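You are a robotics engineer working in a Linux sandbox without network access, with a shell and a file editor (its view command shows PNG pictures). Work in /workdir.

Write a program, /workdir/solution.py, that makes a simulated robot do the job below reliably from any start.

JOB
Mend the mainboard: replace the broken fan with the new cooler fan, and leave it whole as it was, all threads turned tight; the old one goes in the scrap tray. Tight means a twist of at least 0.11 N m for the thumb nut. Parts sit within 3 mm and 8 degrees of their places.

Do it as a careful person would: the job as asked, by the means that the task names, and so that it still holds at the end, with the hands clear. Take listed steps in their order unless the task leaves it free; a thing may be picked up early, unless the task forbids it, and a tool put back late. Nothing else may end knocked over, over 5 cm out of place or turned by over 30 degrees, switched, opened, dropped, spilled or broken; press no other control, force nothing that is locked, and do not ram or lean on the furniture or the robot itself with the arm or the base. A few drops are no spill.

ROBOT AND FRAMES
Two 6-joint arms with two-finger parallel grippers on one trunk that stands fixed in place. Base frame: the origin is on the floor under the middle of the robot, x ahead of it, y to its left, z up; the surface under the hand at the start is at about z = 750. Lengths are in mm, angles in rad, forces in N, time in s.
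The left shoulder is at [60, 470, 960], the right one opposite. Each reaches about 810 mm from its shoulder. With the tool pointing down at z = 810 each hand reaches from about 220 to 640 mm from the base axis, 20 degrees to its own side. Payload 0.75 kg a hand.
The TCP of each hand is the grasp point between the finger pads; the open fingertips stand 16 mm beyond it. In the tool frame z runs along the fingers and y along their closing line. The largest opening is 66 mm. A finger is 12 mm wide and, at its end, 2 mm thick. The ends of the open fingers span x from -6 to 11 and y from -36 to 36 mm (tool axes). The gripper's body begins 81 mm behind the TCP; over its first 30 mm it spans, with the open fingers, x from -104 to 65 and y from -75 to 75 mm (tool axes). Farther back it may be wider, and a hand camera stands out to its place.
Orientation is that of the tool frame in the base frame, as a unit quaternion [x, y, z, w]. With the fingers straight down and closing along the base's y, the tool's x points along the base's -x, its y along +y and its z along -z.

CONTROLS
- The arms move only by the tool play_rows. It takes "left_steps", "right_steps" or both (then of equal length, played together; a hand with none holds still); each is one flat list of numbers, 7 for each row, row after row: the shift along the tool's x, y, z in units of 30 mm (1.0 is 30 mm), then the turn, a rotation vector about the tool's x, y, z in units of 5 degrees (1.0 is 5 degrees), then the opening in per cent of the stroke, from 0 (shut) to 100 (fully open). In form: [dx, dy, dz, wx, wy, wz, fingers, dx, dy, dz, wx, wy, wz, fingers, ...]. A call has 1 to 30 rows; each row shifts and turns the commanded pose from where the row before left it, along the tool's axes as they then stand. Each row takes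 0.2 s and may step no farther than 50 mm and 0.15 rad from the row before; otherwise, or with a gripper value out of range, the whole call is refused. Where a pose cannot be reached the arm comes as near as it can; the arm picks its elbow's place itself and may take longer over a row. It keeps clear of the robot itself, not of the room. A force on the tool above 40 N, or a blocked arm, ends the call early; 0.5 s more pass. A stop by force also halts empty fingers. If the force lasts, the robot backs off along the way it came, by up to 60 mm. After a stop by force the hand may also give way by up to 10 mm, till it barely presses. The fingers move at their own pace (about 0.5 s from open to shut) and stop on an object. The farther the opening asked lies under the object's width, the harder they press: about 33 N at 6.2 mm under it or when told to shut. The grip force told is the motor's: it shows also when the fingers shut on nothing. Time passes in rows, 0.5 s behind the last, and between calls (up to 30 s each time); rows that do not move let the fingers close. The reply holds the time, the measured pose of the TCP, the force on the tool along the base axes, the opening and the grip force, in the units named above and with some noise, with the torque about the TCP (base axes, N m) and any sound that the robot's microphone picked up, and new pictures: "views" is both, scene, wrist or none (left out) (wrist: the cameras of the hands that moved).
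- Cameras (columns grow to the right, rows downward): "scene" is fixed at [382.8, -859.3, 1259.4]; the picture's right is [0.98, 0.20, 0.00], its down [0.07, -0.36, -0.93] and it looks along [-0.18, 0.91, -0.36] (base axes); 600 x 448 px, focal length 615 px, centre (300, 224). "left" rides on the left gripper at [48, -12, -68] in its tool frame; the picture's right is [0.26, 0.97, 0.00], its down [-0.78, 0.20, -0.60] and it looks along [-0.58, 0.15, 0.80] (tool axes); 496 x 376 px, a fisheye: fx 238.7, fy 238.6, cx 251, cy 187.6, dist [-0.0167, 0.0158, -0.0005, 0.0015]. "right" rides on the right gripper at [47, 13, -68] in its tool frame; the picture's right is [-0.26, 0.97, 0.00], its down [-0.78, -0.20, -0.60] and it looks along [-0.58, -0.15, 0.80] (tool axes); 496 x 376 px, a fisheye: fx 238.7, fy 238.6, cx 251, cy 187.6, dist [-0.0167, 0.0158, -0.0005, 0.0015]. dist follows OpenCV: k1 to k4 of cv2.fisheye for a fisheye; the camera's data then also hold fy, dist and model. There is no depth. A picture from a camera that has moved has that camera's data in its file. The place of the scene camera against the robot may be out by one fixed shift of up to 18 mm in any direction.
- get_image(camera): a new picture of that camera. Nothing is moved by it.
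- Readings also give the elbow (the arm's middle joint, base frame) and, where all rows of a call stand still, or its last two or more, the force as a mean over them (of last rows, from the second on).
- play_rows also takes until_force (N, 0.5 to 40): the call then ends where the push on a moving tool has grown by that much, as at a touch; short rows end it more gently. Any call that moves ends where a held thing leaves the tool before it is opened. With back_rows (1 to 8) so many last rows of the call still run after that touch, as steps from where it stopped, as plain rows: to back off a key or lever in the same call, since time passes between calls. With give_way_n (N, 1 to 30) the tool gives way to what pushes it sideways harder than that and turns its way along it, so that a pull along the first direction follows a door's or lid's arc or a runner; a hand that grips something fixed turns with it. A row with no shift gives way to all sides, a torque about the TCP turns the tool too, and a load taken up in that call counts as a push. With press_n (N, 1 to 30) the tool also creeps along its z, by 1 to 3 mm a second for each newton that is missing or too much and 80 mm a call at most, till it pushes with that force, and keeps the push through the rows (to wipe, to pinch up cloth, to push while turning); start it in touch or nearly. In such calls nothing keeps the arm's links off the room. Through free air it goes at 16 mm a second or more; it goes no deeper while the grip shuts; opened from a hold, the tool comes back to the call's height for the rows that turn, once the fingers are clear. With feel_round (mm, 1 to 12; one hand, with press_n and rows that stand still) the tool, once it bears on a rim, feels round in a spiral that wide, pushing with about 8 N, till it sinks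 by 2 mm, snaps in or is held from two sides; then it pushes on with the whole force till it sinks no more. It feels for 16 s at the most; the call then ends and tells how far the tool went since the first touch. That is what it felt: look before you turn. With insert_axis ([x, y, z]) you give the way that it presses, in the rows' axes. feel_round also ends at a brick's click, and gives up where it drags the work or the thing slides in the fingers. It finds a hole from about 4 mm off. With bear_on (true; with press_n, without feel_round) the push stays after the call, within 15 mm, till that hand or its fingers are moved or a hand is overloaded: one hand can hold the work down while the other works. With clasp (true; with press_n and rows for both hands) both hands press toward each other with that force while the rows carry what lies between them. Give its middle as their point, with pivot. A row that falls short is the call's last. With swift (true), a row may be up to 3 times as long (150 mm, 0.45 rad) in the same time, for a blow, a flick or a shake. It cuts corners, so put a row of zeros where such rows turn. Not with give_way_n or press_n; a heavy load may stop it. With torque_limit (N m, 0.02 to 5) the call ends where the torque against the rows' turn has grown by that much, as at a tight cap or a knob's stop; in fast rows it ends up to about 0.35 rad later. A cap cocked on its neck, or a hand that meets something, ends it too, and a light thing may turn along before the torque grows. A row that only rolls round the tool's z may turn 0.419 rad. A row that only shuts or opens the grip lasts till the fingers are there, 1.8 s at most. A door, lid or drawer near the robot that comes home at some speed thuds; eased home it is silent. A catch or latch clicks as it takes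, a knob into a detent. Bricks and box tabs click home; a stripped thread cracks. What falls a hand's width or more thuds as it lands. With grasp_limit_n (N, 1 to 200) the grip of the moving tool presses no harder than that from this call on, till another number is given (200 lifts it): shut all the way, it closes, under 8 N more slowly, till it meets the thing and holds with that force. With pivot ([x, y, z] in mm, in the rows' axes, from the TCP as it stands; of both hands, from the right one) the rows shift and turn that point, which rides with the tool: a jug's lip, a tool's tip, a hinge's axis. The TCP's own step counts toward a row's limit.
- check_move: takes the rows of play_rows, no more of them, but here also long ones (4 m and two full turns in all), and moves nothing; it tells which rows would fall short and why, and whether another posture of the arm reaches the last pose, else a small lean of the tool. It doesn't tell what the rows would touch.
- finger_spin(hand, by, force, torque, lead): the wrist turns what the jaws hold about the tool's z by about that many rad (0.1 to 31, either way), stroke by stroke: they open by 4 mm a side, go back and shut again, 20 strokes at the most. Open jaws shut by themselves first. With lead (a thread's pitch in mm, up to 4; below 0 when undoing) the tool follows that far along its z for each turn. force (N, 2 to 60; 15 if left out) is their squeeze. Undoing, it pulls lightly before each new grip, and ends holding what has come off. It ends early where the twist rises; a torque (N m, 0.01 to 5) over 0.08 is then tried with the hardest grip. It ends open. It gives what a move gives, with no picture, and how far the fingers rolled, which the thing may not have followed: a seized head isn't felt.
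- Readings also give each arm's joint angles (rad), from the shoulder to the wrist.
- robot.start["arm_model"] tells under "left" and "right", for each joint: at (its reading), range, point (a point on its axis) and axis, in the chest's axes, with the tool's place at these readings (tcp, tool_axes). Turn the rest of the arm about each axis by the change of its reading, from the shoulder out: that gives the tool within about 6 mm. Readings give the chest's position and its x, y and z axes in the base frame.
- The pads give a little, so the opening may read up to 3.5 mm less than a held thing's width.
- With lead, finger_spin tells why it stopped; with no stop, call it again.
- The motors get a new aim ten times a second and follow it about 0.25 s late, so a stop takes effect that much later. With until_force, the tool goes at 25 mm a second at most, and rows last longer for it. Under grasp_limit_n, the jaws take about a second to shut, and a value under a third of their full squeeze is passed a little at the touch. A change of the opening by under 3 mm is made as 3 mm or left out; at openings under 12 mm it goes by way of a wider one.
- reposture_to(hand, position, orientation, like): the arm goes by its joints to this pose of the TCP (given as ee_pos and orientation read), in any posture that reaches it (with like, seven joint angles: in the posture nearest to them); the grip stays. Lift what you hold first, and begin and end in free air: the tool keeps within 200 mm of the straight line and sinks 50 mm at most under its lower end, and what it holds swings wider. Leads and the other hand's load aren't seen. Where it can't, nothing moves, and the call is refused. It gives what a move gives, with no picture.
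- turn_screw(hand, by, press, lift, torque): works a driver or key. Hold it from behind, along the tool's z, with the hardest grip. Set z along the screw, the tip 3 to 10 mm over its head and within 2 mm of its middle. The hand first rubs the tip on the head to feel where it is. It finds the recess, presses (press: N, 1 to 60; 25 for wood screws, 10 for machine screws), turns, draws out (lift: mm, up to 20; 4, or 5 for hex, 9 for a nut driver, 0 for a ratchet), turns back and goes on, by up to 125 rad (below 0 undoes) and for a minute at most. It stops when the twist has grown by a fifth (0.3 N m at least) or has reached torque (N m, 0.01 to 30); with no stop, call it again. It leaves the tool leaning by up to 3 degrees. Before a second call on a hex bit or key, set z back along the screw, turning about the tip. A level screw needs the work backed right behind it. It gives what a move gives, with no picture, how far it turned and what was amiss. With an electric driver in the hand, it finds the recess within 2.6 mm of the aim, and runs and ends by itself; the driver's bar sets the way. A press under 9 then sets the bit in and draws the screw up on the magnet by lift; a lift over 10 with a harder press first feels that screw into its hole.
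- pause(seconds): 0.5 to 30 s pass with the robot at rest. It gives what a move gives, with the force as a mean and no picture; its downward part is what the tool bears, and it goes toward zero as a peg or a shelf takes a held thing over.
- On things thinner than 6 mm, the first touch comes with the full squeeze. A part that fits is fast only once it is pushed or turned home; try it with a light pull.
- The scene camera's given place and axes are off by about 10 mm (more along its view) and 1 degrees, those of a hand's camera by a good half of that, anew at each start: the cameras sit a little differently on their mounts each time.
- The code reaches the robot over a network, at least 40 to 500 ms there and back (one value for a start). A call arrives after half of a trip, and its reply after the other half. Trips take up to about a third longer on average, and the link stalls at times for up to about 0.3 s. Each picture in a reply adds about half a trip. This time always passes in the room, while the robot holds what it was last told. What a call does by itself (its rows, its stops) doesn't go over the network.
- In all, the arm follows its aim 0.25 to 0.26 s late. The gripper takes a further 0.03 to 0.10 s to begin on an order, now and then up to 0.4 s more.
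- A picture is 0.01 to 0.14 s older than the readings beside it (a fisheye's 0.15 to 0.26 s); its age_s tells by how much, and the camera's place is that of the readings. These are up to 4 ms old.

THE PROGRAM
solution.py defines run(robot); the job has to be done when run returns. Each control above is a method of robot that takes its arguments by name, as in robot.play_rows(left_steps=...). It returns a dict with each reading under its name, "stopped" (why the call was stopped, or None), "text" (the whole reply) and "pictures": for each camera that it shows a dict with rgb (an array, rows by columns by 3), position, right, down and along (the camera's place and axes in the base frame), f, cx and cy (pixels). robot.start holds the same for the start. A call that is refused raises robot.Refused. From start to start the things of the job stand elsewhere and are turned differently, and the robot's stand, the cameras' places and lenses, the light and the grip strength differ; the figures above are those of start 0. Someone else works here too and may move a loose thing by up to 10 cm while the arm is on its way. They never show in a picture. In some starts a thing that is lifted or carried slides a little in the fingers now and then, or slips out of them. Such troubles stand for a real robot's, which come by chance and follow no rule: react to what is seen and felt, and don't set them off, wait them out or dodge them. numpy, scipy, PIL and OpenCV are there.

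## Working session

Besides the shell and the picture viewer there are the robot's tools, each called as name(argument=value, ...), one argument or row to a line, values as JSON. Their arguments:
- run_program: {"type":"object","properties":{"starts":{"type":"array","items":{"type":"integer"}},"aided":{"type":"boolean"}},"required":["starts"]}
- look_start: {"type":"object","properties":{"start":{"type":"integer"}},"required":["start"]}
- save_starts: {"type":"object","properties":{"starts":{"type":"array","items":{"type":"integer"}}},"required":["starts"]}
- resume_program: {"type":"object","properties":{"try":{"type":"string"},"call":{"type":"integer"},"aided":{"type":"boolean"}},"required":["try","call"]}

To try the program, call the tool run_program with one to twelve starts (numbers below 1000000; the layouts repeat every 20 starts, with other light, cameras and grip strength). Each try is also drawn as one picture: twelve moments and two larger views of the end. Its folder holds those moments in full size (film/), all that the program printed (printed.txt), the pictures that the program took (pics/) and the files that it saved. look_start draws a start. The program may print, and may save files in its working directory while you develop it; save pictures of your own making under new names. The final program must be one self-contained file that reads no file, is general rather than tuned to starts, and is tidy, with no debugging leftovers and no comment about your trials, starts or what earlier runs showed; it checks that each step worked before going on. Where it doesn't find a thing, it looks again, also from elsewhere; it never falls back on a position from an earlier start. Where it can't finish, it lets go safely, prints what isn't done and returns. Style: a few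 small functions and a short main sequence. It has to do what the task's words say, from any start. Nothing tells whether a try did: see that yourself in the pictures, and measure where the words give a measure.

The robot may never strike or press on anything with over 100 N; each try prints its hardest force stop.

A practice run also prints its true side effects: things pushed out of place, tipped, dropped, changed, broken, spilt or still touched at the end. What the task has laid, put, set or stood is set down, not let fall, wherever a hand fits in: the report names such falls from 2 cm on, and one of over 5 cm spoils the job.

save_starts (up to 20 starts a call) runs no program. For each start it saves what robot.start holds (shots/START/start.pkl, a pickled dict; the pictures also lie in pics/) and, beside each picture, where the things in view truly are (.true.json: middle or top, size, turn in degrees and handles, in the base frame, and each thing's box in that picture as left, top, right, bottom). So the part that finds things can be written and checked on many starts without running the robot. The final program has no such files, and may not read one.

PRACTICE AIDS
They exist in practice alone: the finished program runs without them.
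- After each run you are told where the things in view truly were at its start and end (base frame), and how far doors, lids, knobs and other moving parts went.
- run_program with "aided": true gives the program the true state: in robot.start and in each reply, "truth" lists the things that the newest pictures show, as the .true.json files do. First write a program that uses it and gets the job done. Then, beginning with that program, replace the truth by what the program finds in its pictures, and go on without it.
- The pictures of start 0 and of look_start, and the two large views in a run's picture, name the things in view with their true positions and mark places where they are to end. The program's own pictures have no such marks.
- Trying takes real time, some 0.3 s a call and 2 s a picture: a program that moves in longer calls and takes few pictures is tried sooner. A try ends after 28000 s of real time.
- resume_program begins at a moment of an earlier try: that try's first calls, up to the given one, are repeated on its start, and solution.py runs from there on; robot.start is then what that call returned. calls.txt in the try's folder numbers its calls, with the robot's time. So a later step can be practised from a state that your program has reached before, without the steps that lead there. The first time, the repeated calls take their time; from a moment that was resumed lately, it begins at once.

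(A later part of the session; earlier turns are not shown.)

```bash
cd /workdir && ls && wc -l src/*.py && cat src/a_*.py src/b_*.py src/c_*.py
```

```text
build.py
dev
mont.py
pics
runs
shots
solution.py
src
src_v1
start0
v
   60 src/a_geometry.py
   97 src/b_models.py
  194 src/c_vision.py
  202 src/d_arm.py
   46 src/e_calibrate.py
  112 src/f_bench.py
  215 src/g_handling.py
  136 src/h_job.py
 1062 total
"""Replace the mainboard's broken fan with the new one and build the stack up again."""
import cv2
import numpy as np
from scipy.ndimage import gaussian_filter1d
from scipy.optimize import least_squares
from scipy.spatial.transform import Rotation

inv, norm = np.linalg.inv, np.linalg.norm
TABLE = 750.0
DICE = np.random.default_rng(0)


class Trouble(Exception):
    """A step did not work and cannot be mended."""


class Mishap(Exception):
    """A part slipped or was not where it should be; the step begins again."""


# ---------------------------------------------------------------- poses

def pose(place=(0, 0, 0), turn=(0, 0, 0)):
    T = np.eye(4)
    T[:3, :3], T[:3, 3] = Rotation.from_rotvec(turn).as_matrix(), place
    return T


def upright(x, y, z, yaw=0.0):
    return pose((x, y, z), (0, 0, yaw))


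def turn_of(T):
    return Rotation.from_matrix(T[:3, :3]).as_rotvec()


def yaw_of(T):
    return np.arctan2(T[1, 0] - T[0, 1], T[0, 0] + T[1, 1])


def raised(T, height):
    return pose((0, 0, height)) @ T


def levelled(T):
    return upright(*T[:3, 3], yaw_of(T))


def apart(A, B):
    return norm(A[:2, 3] - B[:2, 3])


def apply(T, points):
    return np.asarray(points, float) @ T[:3, :3].T + T[:3, 3]


def hand_down(place, yaw=0.0, lean=0.0):
    """Tool pose with the fingers down, leaning about their closing line."""
    return upright(*place, yaw) @ pose(turn=(0, np.pi - lean, 0))


# ---------------------------------------------------------------- shapes of the things
# A shape is a table of edge points: x, y, outward normal, foot and top height,
# the colour direction in which the inside is brighter, and a flag for thin lines.

ANY, BRIGHT, GOLD = (0, 0, 0), (1, .5, 1), (1, .7, -.3)


def prism(x, y, half_x, half_y, radius, foot, top, tint=ANY, step=3.0):
    """Upright box with rounded corners; a foot of nan is not seen."""
    rows = []
    for angle in np.arange(4) * np.pi / 2:
        n = np.array([np.cos(angle), np.sin(angle)])
        t = np.array([-n[1], n[0]])
        out, half = abs(n) @ (half_x, half_y), abs(t) @ (half_x, half_y) - radius
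        for s in np.linspace(-half, half, round(2 * half / step) + 2)[1:-1]:
            rows.append([*(out * n + s * t), *n])
        count = max(2, round(radius * 1.6 / step)) if radius else 0
        for k in range(count):
            d = np.cos((k + .5) * np.pi / 2 / count) * n + np.sin((k + .5) * np.pi / 2 / count) * t
            rows.append([*((out - radius) * n + half * t + radius * d), *d])
    rest = [foot, top, *(np.array(tint) / max(norm(tint), 1)), 0]
    return np.c_[np.array(rows) + (x, y, 0, 0), np.tile(rest, (len(rows), 1))]


def disc(x, y, radius, foot, top, tint=ANY, step=1.0):
    return prism(x, y, radius, radius, radius, foot, top, tint, step)


def stripe(a, b, z, tint, count=20):
    t = np.subtract(b, a) / norm(np.subtract(b, a))
    rest = [-t[1], t[0], z, z, *(np.array(tint) / norm(tint)), 1]
    return np.c_[np.linspace(a, b, count), np.tile(rest, (count, 1))]


def block(half, radius, foot, top):
    """Corners of a square block with rounded edges."""
    outline = prism(0, 0, half, half, radius, foot, top, step=99)
    return np.vstack([outline[:, [0, 1, 4]], outline[:, [0, 1, 5]]])


# The mainboard on its mat, about the foot of the fan stack.
BOARD = np.vstack(
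    [prism(.1, 0, 94.8, 99.75, 0, np.nan, 8.1, (-1, 0, 1), 5),
     prism(.2, 0, 84.8, 84.8, 0, 16.7, 17.4, (-1, -.4, -1), 5),
     prism(-3.95, -77.9, 26.1, 5.05, 0, np.nan, 30.8, BRIGHT),
     disc(-51.8, 0, 10.6, np.nan, 21.7, BRIGHT, 3),
     stripe((-72, -16), (-72, 66), 28.6, GOLD)]
    + [stripe((-60, y), (50, y), 23.75, GOLD) for y in (-65.9, -55.9)]
    + [prism(x, y, 2.75, 2.8, 0, np.nan, 27.7, BRIGHT) for x in (-67.2, 55.6) for y in (-65.9, -55.9)]
    + [disc(-26 + 12.48 * k, 61.9, 3.35, 26.5, 26.5, BRIGHT, 3) for k in range(6)]
    + [prism(x, y, half, half, 0, 17.6, 19.1, (.5, -1, .3))
       for x, y, half in ((-54.75, -34.95, 8.9), (-53.25, 25.4, 4.4), (-52.8, 52.9, 6.95))]
    + [prism(74.9, y, 11.1, half, 0, top, top, BRIGHT) for y, half, top in
       ((-56, 7, 47.6), (-24, 16, 30.6), (9.9, 9, 45.6), (34.9, 9, 45.6), (57.9, 8, 33.6))])
# What stands in the hand's way on it: middle, half sizes and top.
BOARD_BOXES = ((0, 0, 95, 100, 18), (-4, -78, 26, 5, 31), (-6, -61, 64, 9, 28), (-72, 25, 5, 45, 29),
               (5, 55, 36, 12, 27), (75, 2, 11, 65, 48), (0, 0, 31, 31, 121))
STUDS, STUD_TOP = ((-20, 20), (20, -20)), 110.6
TRAY, TRAY_FLOOR = (65, 65, 30), 4.0  # half sizes and top of the scrap tray; height of its floor

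# Corners round one finger with the jaws shut, and points of the gripper's body, in the tool frame.
TIP = 16.0
FINGER = np.array([(6, 0, TIP), (-4, 0, TIP), (6, 2, TIP), (-4, 2, TIP), (16, 8, -11), (-14, 0, -17), (25, 0, -38),
                   (25, 14, -38), (-25, 0, -50), (-25, 14, -50), (32, 0, -48), (32, 18, -48)], float)
GRIPPER = np.array([(x, y, -81) for x in np.linspace(-104, 65, 6) for y in np.linspace(-75, 75, 5)]
                   + [(x, y, -60) for x in (35, 70) for y in (-35, 0, 35)])


def fingers(width):
    return [(FINGER + (0, width / 2, 0)) * (1, side, 1) for side in (1, -1)]


class Part:
    """A loose part. Its frame is the middle of its foot; `seat` is its place on the board."""

    def __init__(self, name, half, height, seat, hues=None, hue_radius=5.0, seated=True):
        self.name, self.half, self.height, self.seat = name, half, height, upright(*seat)
        self.hues, self.hue_radius = hues, hue_radius
        self.round, self.threaded = half < 20, "nut" in name
        self.opening = min(2 * half + 13, 64)
        self.body = block(half, 4, 0, height)
        self.seated, self.place, self.found = seated, None, False  # `place` is where it lies when off its seat
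        if self.round:
            foot, bore = (2.8, 2.1) if self.threaded else (0, 2.7)
            lines = [disc(0, 0, half, foot, height), disc(0, 0, half, height, np.nan),
                     disc(0, 0, bore, height, height, step=.7)]
        else:
            lines = [prism(0, 0, half, half, 4, 0, height, step=2), disc(0, 0, 22.5, height, height, step=4)]
            lines += [disc(x, y, 2.45, height, height) for x in (-20, 20) for y in (-20, 20)]
            lines += [disc(0, 0, 8.4, height, height, step=1.5)] * ("fan" in name)
        self.shape = np.vstack(lines)

    def grip(self, yaw=0.0, lean=0.0):
        """The tool's pose against the part, with the fingertips a little over its foot."""
        tips = max(2.5, .27 * self.height) + 5 * abs(np.sin(lean))
        return hand_down((0, 0, tips), yaw, lean) @ pose((0, 0, -TIP))

# ---------------------------------------------------------------- seeing

class View:
    """A picture of a hand's camera, with the hand's pose at the time."""

    def __init__(self, picture, tool, mount, width):
        self.lens, self.image = picture, picture["rgb"].astype("f4")
        self.tool, self.camera = tool, tool @ mount
        self.to_camera = inv(self.camera)
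        rows, columns = np.indices(self.image.shape[:2])
        dark_rim = np.hypot(columns - picture["cx"], rows - picture["cy"]) > 240
        self.whole = (~dark_rim).astype("u1")
        self.clear = self.without([apply(tool, finger) for finger in fingers(width)], self.whole, 3)

    def pixels(self, points):
        P = apply(self.to_camera, points)
        r = np.hypot(P[..., 0], P[..., 1]) + 1e-9
        angle = np.arctan2(r, P[..., 2])
        scale = angle * np.polyval([*self.lens["dist"][::-1], 1], angle ** 2) / r
        return P[..., :2] * scale[..., None] * (self.lens["f"], self.lens["fy"]) + (self.lens["cx"], self.lens["cy"])

    def without(self, bodies, clear=None, margin=2):
        """Mask of the picture less what these convex bodies hide."""
        clear = (self.clear if clear is None else clear).copy()
        for body in bodies:
            hull = cv2.convexHull(self.pixels(body).round().astype("i4"))
            cv2.fillConvexPoly(clear, hull, 0)
            cv2.polylines(clear, [hull], True, 0, 2 * margin + 1)
        return clear

    def plan(self, centre, half, z, grain, hidden=()):
        """The plane at height z as seen from above: its points, colours and where it shows."""
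        steps = np.arange(-half, half + grain / 2, grain)
        points = np.stack(np.meshgrid(centre[0] + steps, centre[1] + steps, [z], indexing="ij"), -1)[:, :, 0]
        uv = self.pixels(points)
        return points, sample(self.image, uv), sample(self.without(hidden), uv) > 0

    def edges(self, T, shape, reach, clear):
        """Outline points of a shape at T, and the picture's edges next to them."""
        eye = apply(inv(T), self.camera[:3, 3])
        front = ((eye[:2] - shape[:, :2]) * shape[:, 2:4]).sum(1) > 0
        P = np.c_[shape[:, :2], np.where(front, shape[:, 4], shape[:, 5])]
        shape, P = shape[~np.isnan(P[:, 2])], P[~np.isnan(P[:, 2])]
        uv = self.pixels(apply(T, P))
        along = self.pixels(apply(T, P + shape[:, [3, 2, 2]] * (-.1, .1, 0))) - uv
        along /= norm(along, axis=1, keepdims=True)
        across = along[:, ::-1] * (-1, 1)
        s = np.arange(-reach - 3, reach + 3.1, .5)
        line = uv[:, None] + s[:, None] * across[:, None]
        colours = sum(sample(self.image, line + k * along[:, None]) for k in (-1, 0, 1)) / 3
        slope = -2 * gaussian_filter1d(colours, 1.4, axis=1, order=1)
        lines = shape[:, 9] > 0
        slope[lines] = -6 * gaussian_filter1d(colours[lines], 2, axis=1, order=2)
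        tint = shape[:, None, 6:9]
        e = np.where(tint.any(2), (slope * tint).sum(2), norm(slope, axis=2))
        peak = (e > np.roll(e, 1, 1)) & (e >= np.roll(e, -1, 1)) & (abs(s) <= reach)
        score = peak * e * np.exp(-.5 * (s / reach) ** 2)
        i, j = np.arange(len(P)), score.argmax(1)
        a, b, c = e[i, j - 1], e[i, j], e[i, j + 1]
        shift = s[j] + .25 * (a - c) / np.minimum(a - 2 * b + c, -1e-6)
        shown = sample(clear, uv[:, None])[:, 0] > 0
        found = shown & (score[i, j] > 2.5)
        return P[found], (uv + shift[:, None] * across)[found], across[found], shown.sum()

    def fit(self, guess, shape, spread, reaches, clear):
        """Pose at which the shape's outline lies on the picture's edges, and the share of it that does."""
        x, firmness = np.zeros(6), np.diag(1 / np.square(spread))
        nudges = np.array([.05] * 3 + [5e-4] * 3)
        for reach in reaches:
            P, uv, across, shown = self.edges(guess @ pose(x[:3], x[3:]), shape, reach, clear)

            def miss(x):
                return ((self.pixels(apply(guess @ pose(x[:3], x[3:]), P)) - uv) * across).sum(1)

            start, first = x, miss(x)
            J = np.stack([miss(x + d) - first for d in np.diag(nudges)], 1) / nudges
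            for width in np.geomspace(reach / 1.5, reach / 5, 6):
                r = first + J @ (x - start)
                w = 1 / (1 + (r / width) ** 2) ** 2 / (reach / 3) ** 2
                x = x - np.linalg.solve(J.T @ (w[:, None] * J) + firmness, J.T @ (w * r) + firmness @ x)
        return guess @ pose(x[:3], x[3:]), (abs(miss(x)) < .7).sum() / max(shown, len(shape) / 5)


def sample(image, uv):
    return cv2.remap(image, uv[..., 0].astype("f4"), uv[..., 1].astype("f4"), cv2.INTER_LINEAR)


def largest_patch(points, mask):
    """Middle, side lengths and turn of the rectangle round the largest patch of a mask."""
    mask = cv2.morphologyEx(mask.astype("u1"), cv2.MORPH_CLOSE, np.ones((9, 9)))
    count, labels, stats, _ = cv2.connectedComponentsWithStats(mask)
    if count < 2:
        return (0, 0), (0, 0), 0
    middle, sides, degrees = cv2.minAreaRect(points[labels == 1 + stats[1:, 4].argmax()][:, :2].astype("f4"))
    return middle, sides, np.radians((degrees + 45) % 90 - 45)


def fit_board(view, guess, hidden=(), tries=5):
    """The board's pose near a guess, or None."""
    heat_sink, stack = block(31, 1, 18, 47.6), block(28, 8, 47, 118)
    for attempt in range(tries):
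        T = guess @ pose(*DICE.normal(size=(2, 3)) * [[4, 4, 10], [.07, .07, .04]]) if attempt else guess
        for reaches in ((14, 10, 7, 5, 3), (3, 2, 1.5)):
            clear = view.without([apply(T, heat_sink), apply(T, stack), *hidden])
            T, share = view.fit(T, BOARD, [15, 15, 15, .1, .1, .1], reaches, clear)
        if share > .7:
            log('  board', share, attempt, show(inv(guess) @ T))
            return T
    return None


def search_board(view):
    """The board's pose from the largest green patch of the picture, or None."""
    points, colours, shown = view.plan(view.tool[:2, 3], 400, TABLE + 17, 2)
    red, green, blue = np.moveaxis(colours, 2, 0)
    middle, sides, yaw = largest_patch(points, shown & (green > 1.25 * red + 5) & (green > 1.1 * blue))
    for quarter in (0, 1, -1, 2) if min(sides) > 100 else ():
        board = fit_board(view, upright(*middle, TABLE, yaw + quarter * np.pi / 2), tries=40)
        if board is not None:
            return board
    return None


def search_tray(view, near, hidden=()):
    """The tray's pose, where its square takes in the most yellow and the least else, or None."""
    points, colours, shown = view.plan(near, 300, TABLE + 18, 3, hidden)
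    red, green, blue = np.moveaxis(colours, 2, 0)
    yellow = (blue < .45 * red) & (green > .65 * red) & (green < 1.05 * red) & (red > 50)
    votes = (shown * (2 * yellow - 1)).astype("f4")
    yaws, spots = np.radians(np.arange(-45, 45, 5)), np.arange(-96, 97, 3)
    squares = [(spots[:, None] + 1j * spots) * np.exp(-1j * yaw) for yaw in yaws]
    squares = [(np.maximum(abs(s.real), abs(s.imag)) < TRAY[0]).astype("f4") for s in squares]
    scores = np.array([cv2.filter2D(votes, -1, square / square.sum()) for square in squares])
    k, i, j = np.unravel_index(scores.argmax(), scores.shape)
    log('  tray', scores.max(), points[i, j], np.degrees(yaws[k]))
    return upright(*points[i, j, :2], TABLE, yaws[k]) if scores.max() > .3 else None


def has_colour(view, part, T):
    """Whether the top of a part at T shows in the part's colour."""
    ring = apply(T, disc(0, 0, part.hue_radius, 0, part.height)[:, [0, 1, 5]])
    colour = np.median(sample(view.image, view.pixels(ring)[None]), 1, keepdims=True)
    hue, saturation, _ = cv2.cvtColor(colour, cv2.COLOR_RGB2HSV)[0, 0]
    log('    hue', part.name, hue, saturation)
    if part.hues is None:
        return saturation < .3
    return saturation > .15 and (hue - part.hues[0]) % 360 < part.hues[1] - part.hues[0]


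def fit_part(view, part, guess, spread, tries=1):
    """A part's pose near a guess, or None."""
    best, best_share = None, .5
    for attempt in range(tries):
        T = guess @ pose(*np.reshape(DICE.normal(size=6) * spread, (2, 3))) if attempt else guess
        T, share = view.fit(T, part.shape, spread, (6, 4, 3, 2, 1.5), view.whole)
        if share > best_share:
            best, best_share = T, share
        if share > .7:
            break
    log('  fit', part.name, share, best_share, attempt, None if best is None else show(inv(guess) @ best))
    return best if best is not None and has_colour(view, part, best) else None


def likely_places(view, part, near, reach):
    """Poses of a part lying about as high as `near` at which its outline matches the picture, the best first."""
    points, colours, shown = view.plan(near[:2, 3], reach + 35, near[2, 3] + part.height, 1)
    slope = (cv2.Sobel(colours, -1, 0, 1) + 1j * cv2.Sobel(colours, -1, 1, 0)) / 8
    field = shown * (slope ** 2).sum(2) / ((abs(slope) ** 2).sum(2) + 40)
    yaws = yaw_of(near) + np.radians([0] if part.round else np.arange(-45, 45, 5))
    scores = []
    for yaw in yaws:
        spot, normal = (part.shape[:, :4].copy().view(complex) * np.exp(1j * yaw)).T
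        stencil = np.zeros((71, 71), complex)
        np.add.at(stencil, (35 + spot.real.round().astype(int), 35 + spot.imag.round().astype(int)), normal ** 2)
        scores.append(sum(cv2.filter2D(f(field).astype("f4"), -1, f(stencil).astype("f4")) for f in (np.real, np.imag)))
    score, turn = np.max(scores, 0) / len(part.shape), np.argmax(scores, 0)
    peaks = np.argwhere((score == cv2.dilate(score, np.ones((15, 15)))) & (score > .3))
    log('  peaks', np.sort(score[tuple(peaks.T)])[::-1][:3])
    return [upright(*points[i, j, :2], near[2, 3], yaws[turn[i, j]])
            for i, j in sorted(peaks, key=lambda peak: -score[tuple(peak)])[:20]]


def bare_spots(view, wish, radius):
    """Points of the bench with this much bare wood round them; roomy ones near the wished one first."""
    points, colours, shown = view.plan(wish, 280, TABLE, 2)
    red, green, blue = np.moveaxis(cv2.blur(colours, (3, 3)) + 1, 2, 0)
    warmth = red / blue - 1
    wood = shown & (warmth > .1) & (warmth < 1.4) & (green < 1.02 * red) & (green > .62 * red)
    if wood.any():
        wood &= (red > .6 * np.median(red[wood])) & (warmth > .35 * np.median(warmth[wood]))
    room = 2 * cv2.distanceTransform(np.pad(wood, 1).astype("u1"), cv2.DIST_L2, 5)[1:-1:4, 1:-1:4]
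    spots, room = points[::4, ::4][room > radius, :2], room[room > radius]
    return spots[np.argsort(norm(spots - wish, axis=1) - 5 * np.minimum(room, radius + 14))]
```

```bash
cd /workdir && cat src/d_*.py src/e_*.py src/f_*.py
```

```text
# ---------------------------------------------------------------- the arms

JOINTS = [0, 1, 3, 4, 5, 6]
STROKE = 66.0
CLEAR = TABLE + 155  # height of the TCP on its way
BENT = .5  # least reading of the elbow; straighter than that the arm is hard to steer
FRICTION = np.array([2.0, 11.0, 8.0, 3.5, 5.0, 2.5]) / 1000  # how far a joint trails its aim, rad


class Arm:
    """One arm. Its poses are true ones: readings set right by the joint offsets that calibrate() finds."""

    def __init__(self, robot, side):
        self.robot, self.side = robot, side
        model, chest = robot.start["arm_model"][side], np.array(robot.start["chest position"])
        self.zero, self.range, points, axes = (np.array(model[k])[JOINTS] for k in ("at", "range", "point", "axis"))
        self.points, self.axes = points + chest, axes / norm(axes, axis=1, keepdims=True)
        self.rest = pose(chest + model["tcp"], turn_of(np.array(model["tool_axes"]).T))
        self.handed = np.sign(self.axes[5] @ self.rest[:3, 2])
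        self.points[5], self.axes[5] = self.rest[:3, 3], self.handed * self.rest[:3, 2]
        self.offsets = np.zeros(6)
        self.read(robot.start)
        lens = robot.start["pictures"][side]
        self.mount = inv(self.tool) @ pose(lens["position"], turn_of(np.c_[lens["right"], lens["down"], lens["along"]]))
        self.aim, self.sag, self.way, self.opening = self.q.copy(), np.zeros(6), np.zeros(6), STROKE
        self.load, self.held = None, None  # the part in the fingers, and its pose in the tool frame

    def chain(self, q):
        """Tool pose at these joint angles, and its Jacobian."""
        T, lines = np.eye(4), []
        for point, axis, angle in zip(self.points, self.axes, q - self.zero):
            lines.append((apply(T, point), T[:3, :3] @ axis))
            step = pose(turn=axis * angle)
            step[:3, 3] = point - step[:3, :3] @ point
            T = T @ step
        T, (points, axes) = T @ self.rest, np.swapaxes(lines, 0, 1)
        return T, np.c_[np.cross(axes, T[:3, 3] - points), axes].T

    def solve(self, goal, q):
        """Joint angles near q that give this pose, or None."""
        for _ in range(30):
            T, J = self.chain(q)
            error = np.r_[goal[:3, 3] - T[:3, 3], turn_of(goal @ inv(T))]
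            if norm(error[:3]) < .01 and norm(error[3:]) < 1e-4:
                return q
            step = np.linalg.solve(J, error)
            q = q + step * min(1, .4 / abs(step).max())
        return None

    def joints_for(self, goal):
        """Readings at which the tool is at this pose, or None if it is out of reach."""
        heading = np.arctan2(*(goal[:2, 3] - self.points[0, :2])[::-1]) * self.axes[0, 2]
        q = np.array([heading, .3, 1.5, 0, 1.3, 0])
        q[5] = self.handed * yaw_of(inv(self.chain(q)[0]) @ goal)
        q = self.solve(goal, q)
        if q is None:
            return None
        q = (q - self.offsets + np.pi) % (2 * np.pi) - np.pi
        within = (q > self.range[:, 0] + .12).all() and (q < self.range[:, 1] - .12).all()
        return q if within and q[2] > BENT else None

    def read(self, reply):
        """Take over a reply. The joint angles read coarsely, so the tool's pose refines them."""
        q = np.array(reply[self.side + "_joint angles"])[JOINTS]
        T, J = self.chain(q)
        told = pose(reply[self.side + "_ee_pos"], Rotation.from_quat(reply[self.side + "_orientation"]).as_rotvec())
        weights = np.array([8, 8, 8, 1600, 1600, 1600])
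        error = weights * np.r_[told[:3, 3] - T[:3, 3], turn_of(told @ inv(T))]
        J = weights[:, None] * J
        self.q = q + np.linalg.solve(J.T @ J + 1800 ** 2 * np.eye(6), J.T @ error)
        self.width, self.reply = reply[self.side + "_gripper_width"], reply
        return reply

    @property
    def tool(self):
        return self.chain(self.q + self.offsets)[0]

    def play(self, aims, openings=None, **options):
        """Lead the joints through these aims, a row or more for each."""
        path, rows = [self.aim], []
        for aim, self.opening in zip(aims, openings or [self.opening] * len(aims)):
            step = inv(self.chain(path[-1])[0]) @ self.chain(aim)[0]
            limit = .14 if (aim != path[-1])[:5].any() else .41
            count = int(max(norm(step[:3, 3]) / 45, norm(turn_of(step)) / limit, abs(aim - path[-1]).max() / .41)) + 1
            for q in np.linspace(path[-1], aim, count + 1)[1:]:
                step = inv(self.chain(path[-1])[0]) @ self.chain(q)[0]
                rows.append([*step[:3, 3] / 30, *np.degrees(turn_of(step)) / 5, 100 * self.opening / STROKE])
                path.append(q)
        for first in range(0, len(rows), 30):
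            steps = {self.side + "_steps": np.round(rows[first:first + 30], 6).ravel().tolist()}
            self.read(self.robot.play_rows(**steps, **options))
            self.aim = path[min(first + 30, len(rows))]
            if self.reply["stopped"]:
                self.aim, self.way = self.q.copy(), np.zeros(6)
                raise Mishap(self.reply["stopped"])
        if self.load and not self.grips(self.load):
            raise Mishap(f"the {self.load.name} has slipped")

    def grips(self, part):
        return abs(self.width + 1 - 2 * part.half) < 3

    def move(self, goal, pace=30.0, touching=False):
        """Go to a pose in a straight line, `pace` mm a row, leading each joint by its sag and friction."""
        end, start, before = self.joints_for(goal), self.tool, self.q
        if end is None:
            raise Mishap(f"the {self.side} hand cannot reach {goal[:3, 3].round()}")
        swing = abs(end - self.q)
        turning = swing[[0, 3, 5]].sum() + swing[[1, 2, 4]].max()
        count = int(max(norm(goal[:3, 3] - start[:3, 3]) / pace, turning / .1)) + 1
        aims, last = [], self.q
        for share in np.arange(1, count + 1) / count:
            q = self.q + share * (end - self.q) + self.offsets
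            T = self.chain(q)[0]
            T[:3, 3] = start[:3, 3] + share * (goal[:3, 3] - start[:3, 3])
            straight = self.solve(T, q)
            q = (q if straight is None else straight) - self.offsets
            moving = abs(q - last) > 4e-4
            self.way, last = np.where(moving, np.sign(q - last), self.way), np.where(moving, q, last)
            aims.append(q + self.sag + FRICTION * self.way)
        self.play(aims + aims[-1:])
        if not touching:
            slid = (self.q - before) * self.way > .002
            self.sag += .7 * slid * (self.aim - self.q - FRICTION * self.way - self.sag)

    def settle(self, goal, within=1.0, pace=30.0):
        """Go to a pose and make up for what the soft joints leave."""
        self.move(goal, pace)
        end = self.joints_for(goal)
        for count in range(12):
            T, J = self.chain(self.q + self.offsets)
            if norm(T[:3, 3] - goal[:3, 3]) < within and norm(turn_of(inv(T) @ goal)) < within / 50:
                break
            if norm(self.reply[self.side + "_contact_force"]) > 25:
                raise Mishap(f"something is in the {self.side} hand's way")
            error = end - self.q
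            error *= abs(error) * np.maximum(norm(J[:3], axis=0), 60) > .5 * within
            way = np.where(error != 0, np.sign(error), self.way)
            self.play([self.aim + .7 * error + .6 * FRICTION * (way - self.way)] * 2)
            self.way = way
        log('  settled', count, (self.tool - goal)[:3, 3])

    def touch_down(self, most):
        """Sink in small steps till the hand bears on something."""
        start, forces = self.tool, []
        for depth in np.arange(2.5, most + 1, 2.5):
            self.move(raised(start, -depth), touching=True)
            forces.append(self.reply[self.side + "_contact_force"][2])
            log('  sink', depth, start[2, 3] - self.tool[2, 3], forces[-1])
            if forces[-1] > min(forces) + 5 and self.tool[2, 3] > start[2, 3] - depth + 2:
                return

    def travel(self, goal):
        """Go to a pose, over the top of the stack if it is more than a step aside."""
        if apart(self.tool, goal) > 15 or norm(turn_of(inv(self.tool) @ goal)) > .4:
            for T in (self.tool, goal):
                if T[2, 3] < CLEAR - 8:
                    self.move(raised(T, CLEAR - T[2, 3]))
        self.move(goal)

    def reaches(self, goal):
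        """Whether the hand can come down to this pose and a little round it."""
        out = goal[:2, 3] - self.points[0, :2]
        far = pose((*8 * out / norm(out), 0)) @ goal
        return all(self.joints_for(T) is not None for T in (far, raised(far, CLEAR - goal[2, 3])))

    def eased(self, roll=None):
        """The aim that leaves no pull on the joints, so that they stay put; with the wrist turned to `roll`."""
        aim = self.aim - FRICTION * self.way
        self.way = np.zeros(6)
        return aim if roll is None else np.r_[aim[:5], roll]

    def jaws(self, opening):
        aim = self.eased()
        self.play([aim, aim], [self.opening, opening])

    def let_go(self, opening):
        """Stop pressing and open the fingers."""
        self.load, self.way = None, np.zeros(6)
        self.play([self.q + self.sag] * 3, [self.opening, self.opening, opening])

    def look(self):
        self.play([self.eased()], views="wrist")
        return View(self.reply["pictures"][self.side], self.tool, self.mount, self.width)

    def calibrate(self, sights, board, nominal, board_known):
        """Joint offsets, camera mount and board pose from sights (readings, board in the camera)."""
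        def unpack(x):
            return x[:6], pose(x[6:9]) @ nominal @ pose(turn=x[9:12]), board @ upright(*x[12:])

        def misfit(x):
            offsets, mount, place = unpack(x)
            errors = [inv(place) @ self.chain(q + offsets)[0] @ mount @ seen for q, seen in sights]
            return np.hstack([np.r_[E[:3, 3], 150 * turn_of(E)] / .3 for E in errors] + [x / spread])

        spread = np.array([.03, .01, .01, .08, .02, .05, 7, 3, 7, .01, .01, .01]
                          + ([1, 1, 1, .005] if board_known else [99, 99, 1, 1]))
        best = least_squares(misfit, np.zeros(16), x_scale=spread, loss="soft_l1", f_scale=2)
        self.offsets, self.mount, board = unpack(best.x)
        log('  calibration', np.degrees(self.offsets), best.x[6:9], np.median(abs(best.fun[:-16])), best.fun[:-16].std())
        return board



# ---------------------------------------------------------------- getting to know the arms

HOME = {"left": hand_down((330, 400, 1000)), "right": hand_down((330, -500, 1000))}
SIGHTS = ((0, 0, 0), (0, .4, 0), (0, 0, 1.2), (0, 0, 2.4), (-1, .35, .3), (1, .35, -.3), (0, 0, -2.4), (0, 0, -1.2))


def look_at(arm, target, distance, swing=0.0, lean=0.0, roll=0.0):
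    """A view of the target from a pose within reach, or None."""
    heading = np.arctan2(*(target[:2] - arm.points[0, :2])[::-1])
    for more in np.arange(0, 1.01, .1):
        T = upright(*target, heading) @ pose(turn=(0, -more, 0)) @ hand_down((0, 0, 0), swing, lean * (1 - .6 * more))
        T = T @ pose(turn=(0, 0, roll)) @ pose(-arm.mount[:3, 3] - (distance + 230 * more) * np.array([-.25, 0, .97]))
        if T[2, 3] > CLEAR + 5 and arm.joints_for(T) is not None:
            arm.travel(T)
            return arm.look()
    return None


def find_board(arm):
    """Look for the board from several places."""
    for x, y in ((340, -200), (430, -300), (290, -150), (430, -130), (320, -400)):
        arm.travel(hand_down((x, y, 1010), lean=-.25))
        view = arm.look()
        board = search_board(view)
        if board is not None:
            return view, board
    raise Trouble("the mainboard is not to be seen")


def calibrate(arm, board, sights):
    """Look at the board from all round to learn the arm's errors. Returns the board's pose."""
    nominal, known = arm.mount, not sights
    for sight in SIGHTS:
        if sights:
            board = arm.calibrate(sights, board, nominal, known)
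        view = look_at(arm, apply(board, (0, 0, 20)), 225, *sight)
        if view is not None:
            seen = fit_board(view, board, tries=20)
            seen = search_board(view) if seen is None else seen
            if seen is not None:
                sights.append((arm.q, view.to_camera @ seen))
    if len(sights) < 5:
        raise Trouble(f"the {arm.side} hand's camera cannot make out the mainboard")
    return arm.calibrate(sights, board, nominal, known)


# ---------------------------------------------------------------- the bench

MIDDLE = np.array([300.0, 0.0])  # both hands reach the bench about here
ROUND_ABOUT = np.array([(0, 0), (70, 110), (70, -110), (-50, 150), (-50, -150), (160, 0), (60, 280), (60, -280)])


class Bench:
    """The two arms and what they know of the things."""

    def __init__(self, robot):
        self.left, self.right = Arm(robot, "left"), Arm(robot, "right")
        self.board = self.tray = None
        self.old_fan = Part("broken fan", 25, 15, (0, 0, 47.6), (5, 45))
        self.new_fan = Part("cooler fan", 25, 15, (0, 0, 47.6), (95, 175), seated=False)
        self.covers = [Part("air duct", 25, 14, (0, 0, 62.6), (195, 255), 24),
                       Part("dust filter", 25, 9, (0, 0, 76.6)), Part("grille", 25, 8, (0, 0, 85.6))]
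        self.covers += [Part("spacer", 6.5, 10, (*stud, 93.6), (30, 75), 4.6) for stud in STUDS]
        self.covers += [Part("thumb nut", 9, 12, (*stud, 103.6), (-25, 16)) for stud in STUDS]

    def use(self, arm):
        """Get the other arm out of this one's way."""
        other = self.left if arm is self.right else self.right
        if apart(other.tool, HOME[other.side]) > 60:
            other.travel(HOME[other.side])
        return arm

    def nearer_arm(self, point):
        return self.use(self.left if point[1] > 0 else self.right)

    def get_ready(self):
        """Find the board, and calibrate both arms on it."""
        view, seen = find_board(self.use(self.right))
        board = upright(*seen[:2, 3], TABLE, yaw_of(seen))
        self.board = calibrate(self.right, board, [(self.right.q, view.to_camera @ seen)])
        calibrate(self.use(self.left), self.board, [])
        self.new_fan.place = upright(*MIDDLE + (100, 40), self.board[2, 3], yaw_of(self.board))

    def lying(self, but=None):
        return [part for part in (self.old_fan, self.new_fan, *self.covers)
                if part is not but and part.found and not part.seated]

    def see_board(self, arm, view):
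        """Take the board's pose from a view; if it has been moved away, find it again."""
        hidden = [apply(view.tool @ arm.held, arm.load.body)] if arm.load else []
        seen = fit_board(view, self.board, hidden)
        if seen is None:
            self.board = None
            raise Mishap("the mainboard is not where it was")
        self.board = seen

    def see_part(self, view, part, reach):
        """Look for a part lying within reach of its last place, and note where it is."""
        for guess in likely_places(view, part, part.place, reach):
            if all(apart(guess, other.place) > other.half for other in self.lying(part)):
                seen = fit_part(view, part, guess, [3, 3, .7 if part.round else 2, .01, .01, 1e-4 if part.round else .05])
                if seen is not None:
                    part.place, part.found = levelled(seen), True
                    log('seen', part.name, show(part.place))
                    return True
        part.found = False
        return False

    def views_round(self, place, distance):
        for shift in ROUND_ABOUT:
            target = np.r_[place[:2, 3] + shift, TABLE]
            view = look_at(self.nearer_arm(target), target, distance)
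            if view is not None:
                yield view, target[:2]

    def find_part(self, part):
        """Make sure that a part's place is known, looking further and further round its last one."""
        if not (part.seated or part.found):
            if not any(self.see_part(view, part, 260) for view, _ in self.views_round(part.place, 240)):
                raise Trouble(f"the {part.name} is not to be seen")

    def find_tray(self):
        if self.tray is None:
            trays = (search_tray(*sight) for sight in self.views_round(upright(*MIDDLE + (60, 180), 0), 320))
            self.tray = next((tray for tray in trays if tray is not None), None)
        if self.tray is None:
            raise Trouble("the scrap tray is not to be seen")

    def room(self, part, place, grip):
        """How far the open hand stays from the other things when it grips a part at this place."""
        hand = apply(place @ grip, np.vstack([*fingers(part.opening), GRIPPER]))
        boxes = [(self.board @ pose((x, y, 0)), size) for x, y, *size in BOARD_BOXES]
        boxes += [(other.place, (other.half, other.half, other.height)) for other in self.lying(part)]
        if self.tray is not None and apart(self.tray, place) > 50:
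            boxes.append((self.tray, TRAY))
        return min((np.c_[abs(P[:, :2]), P[:, 2]] - size).max(1).min()
                   for P, size in ((apply(inv(T), hand), size) for T, size in boxes))

    def works(self, arm, part, place, grip):
        return self.room(part, place, grip) > 2 and arm.reaches(place @ grip)

    def grips(self, arm, part, place):
        """The grips with which this arm can take a part there, the plainest and roomiest first."""
        choice = [(min(self.room(part, place, part.grip(yaw, lean)), 7) - 8 * abs(lean) - abs(yaw) / 2, yaw, lean)
                  for yaw in np.radians([0, 90, -90, 180]) for lean in (0, .2, -.2, .4, -.4, .6, -.6)]
        grips = (part.grip(yaw, lean) for _, yaw, lean in sorted(choice, reverse=True))
        return (grip for grip in grips if self.works(arm, part, place, grip))

    def free_places(self, arm, part, wish):
        """Bare places for a part near a wished one, turned like the board."""
        for shift in ROUND_ABOUT[:3]:
            view = look_at(self.use(arm), np.r_[wish + shift, TABLE], 320)
            for spot in [] if view is None else bare_spots(view, wish, part.half + 14):
                place = upright(*spot, self.board[2, 3], yaw_of(self.board))
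                if spot[0] > 240 and all(apart(place, other.place) > other.half + part.half + 24 for other in self.lying()):
                    yield place
```

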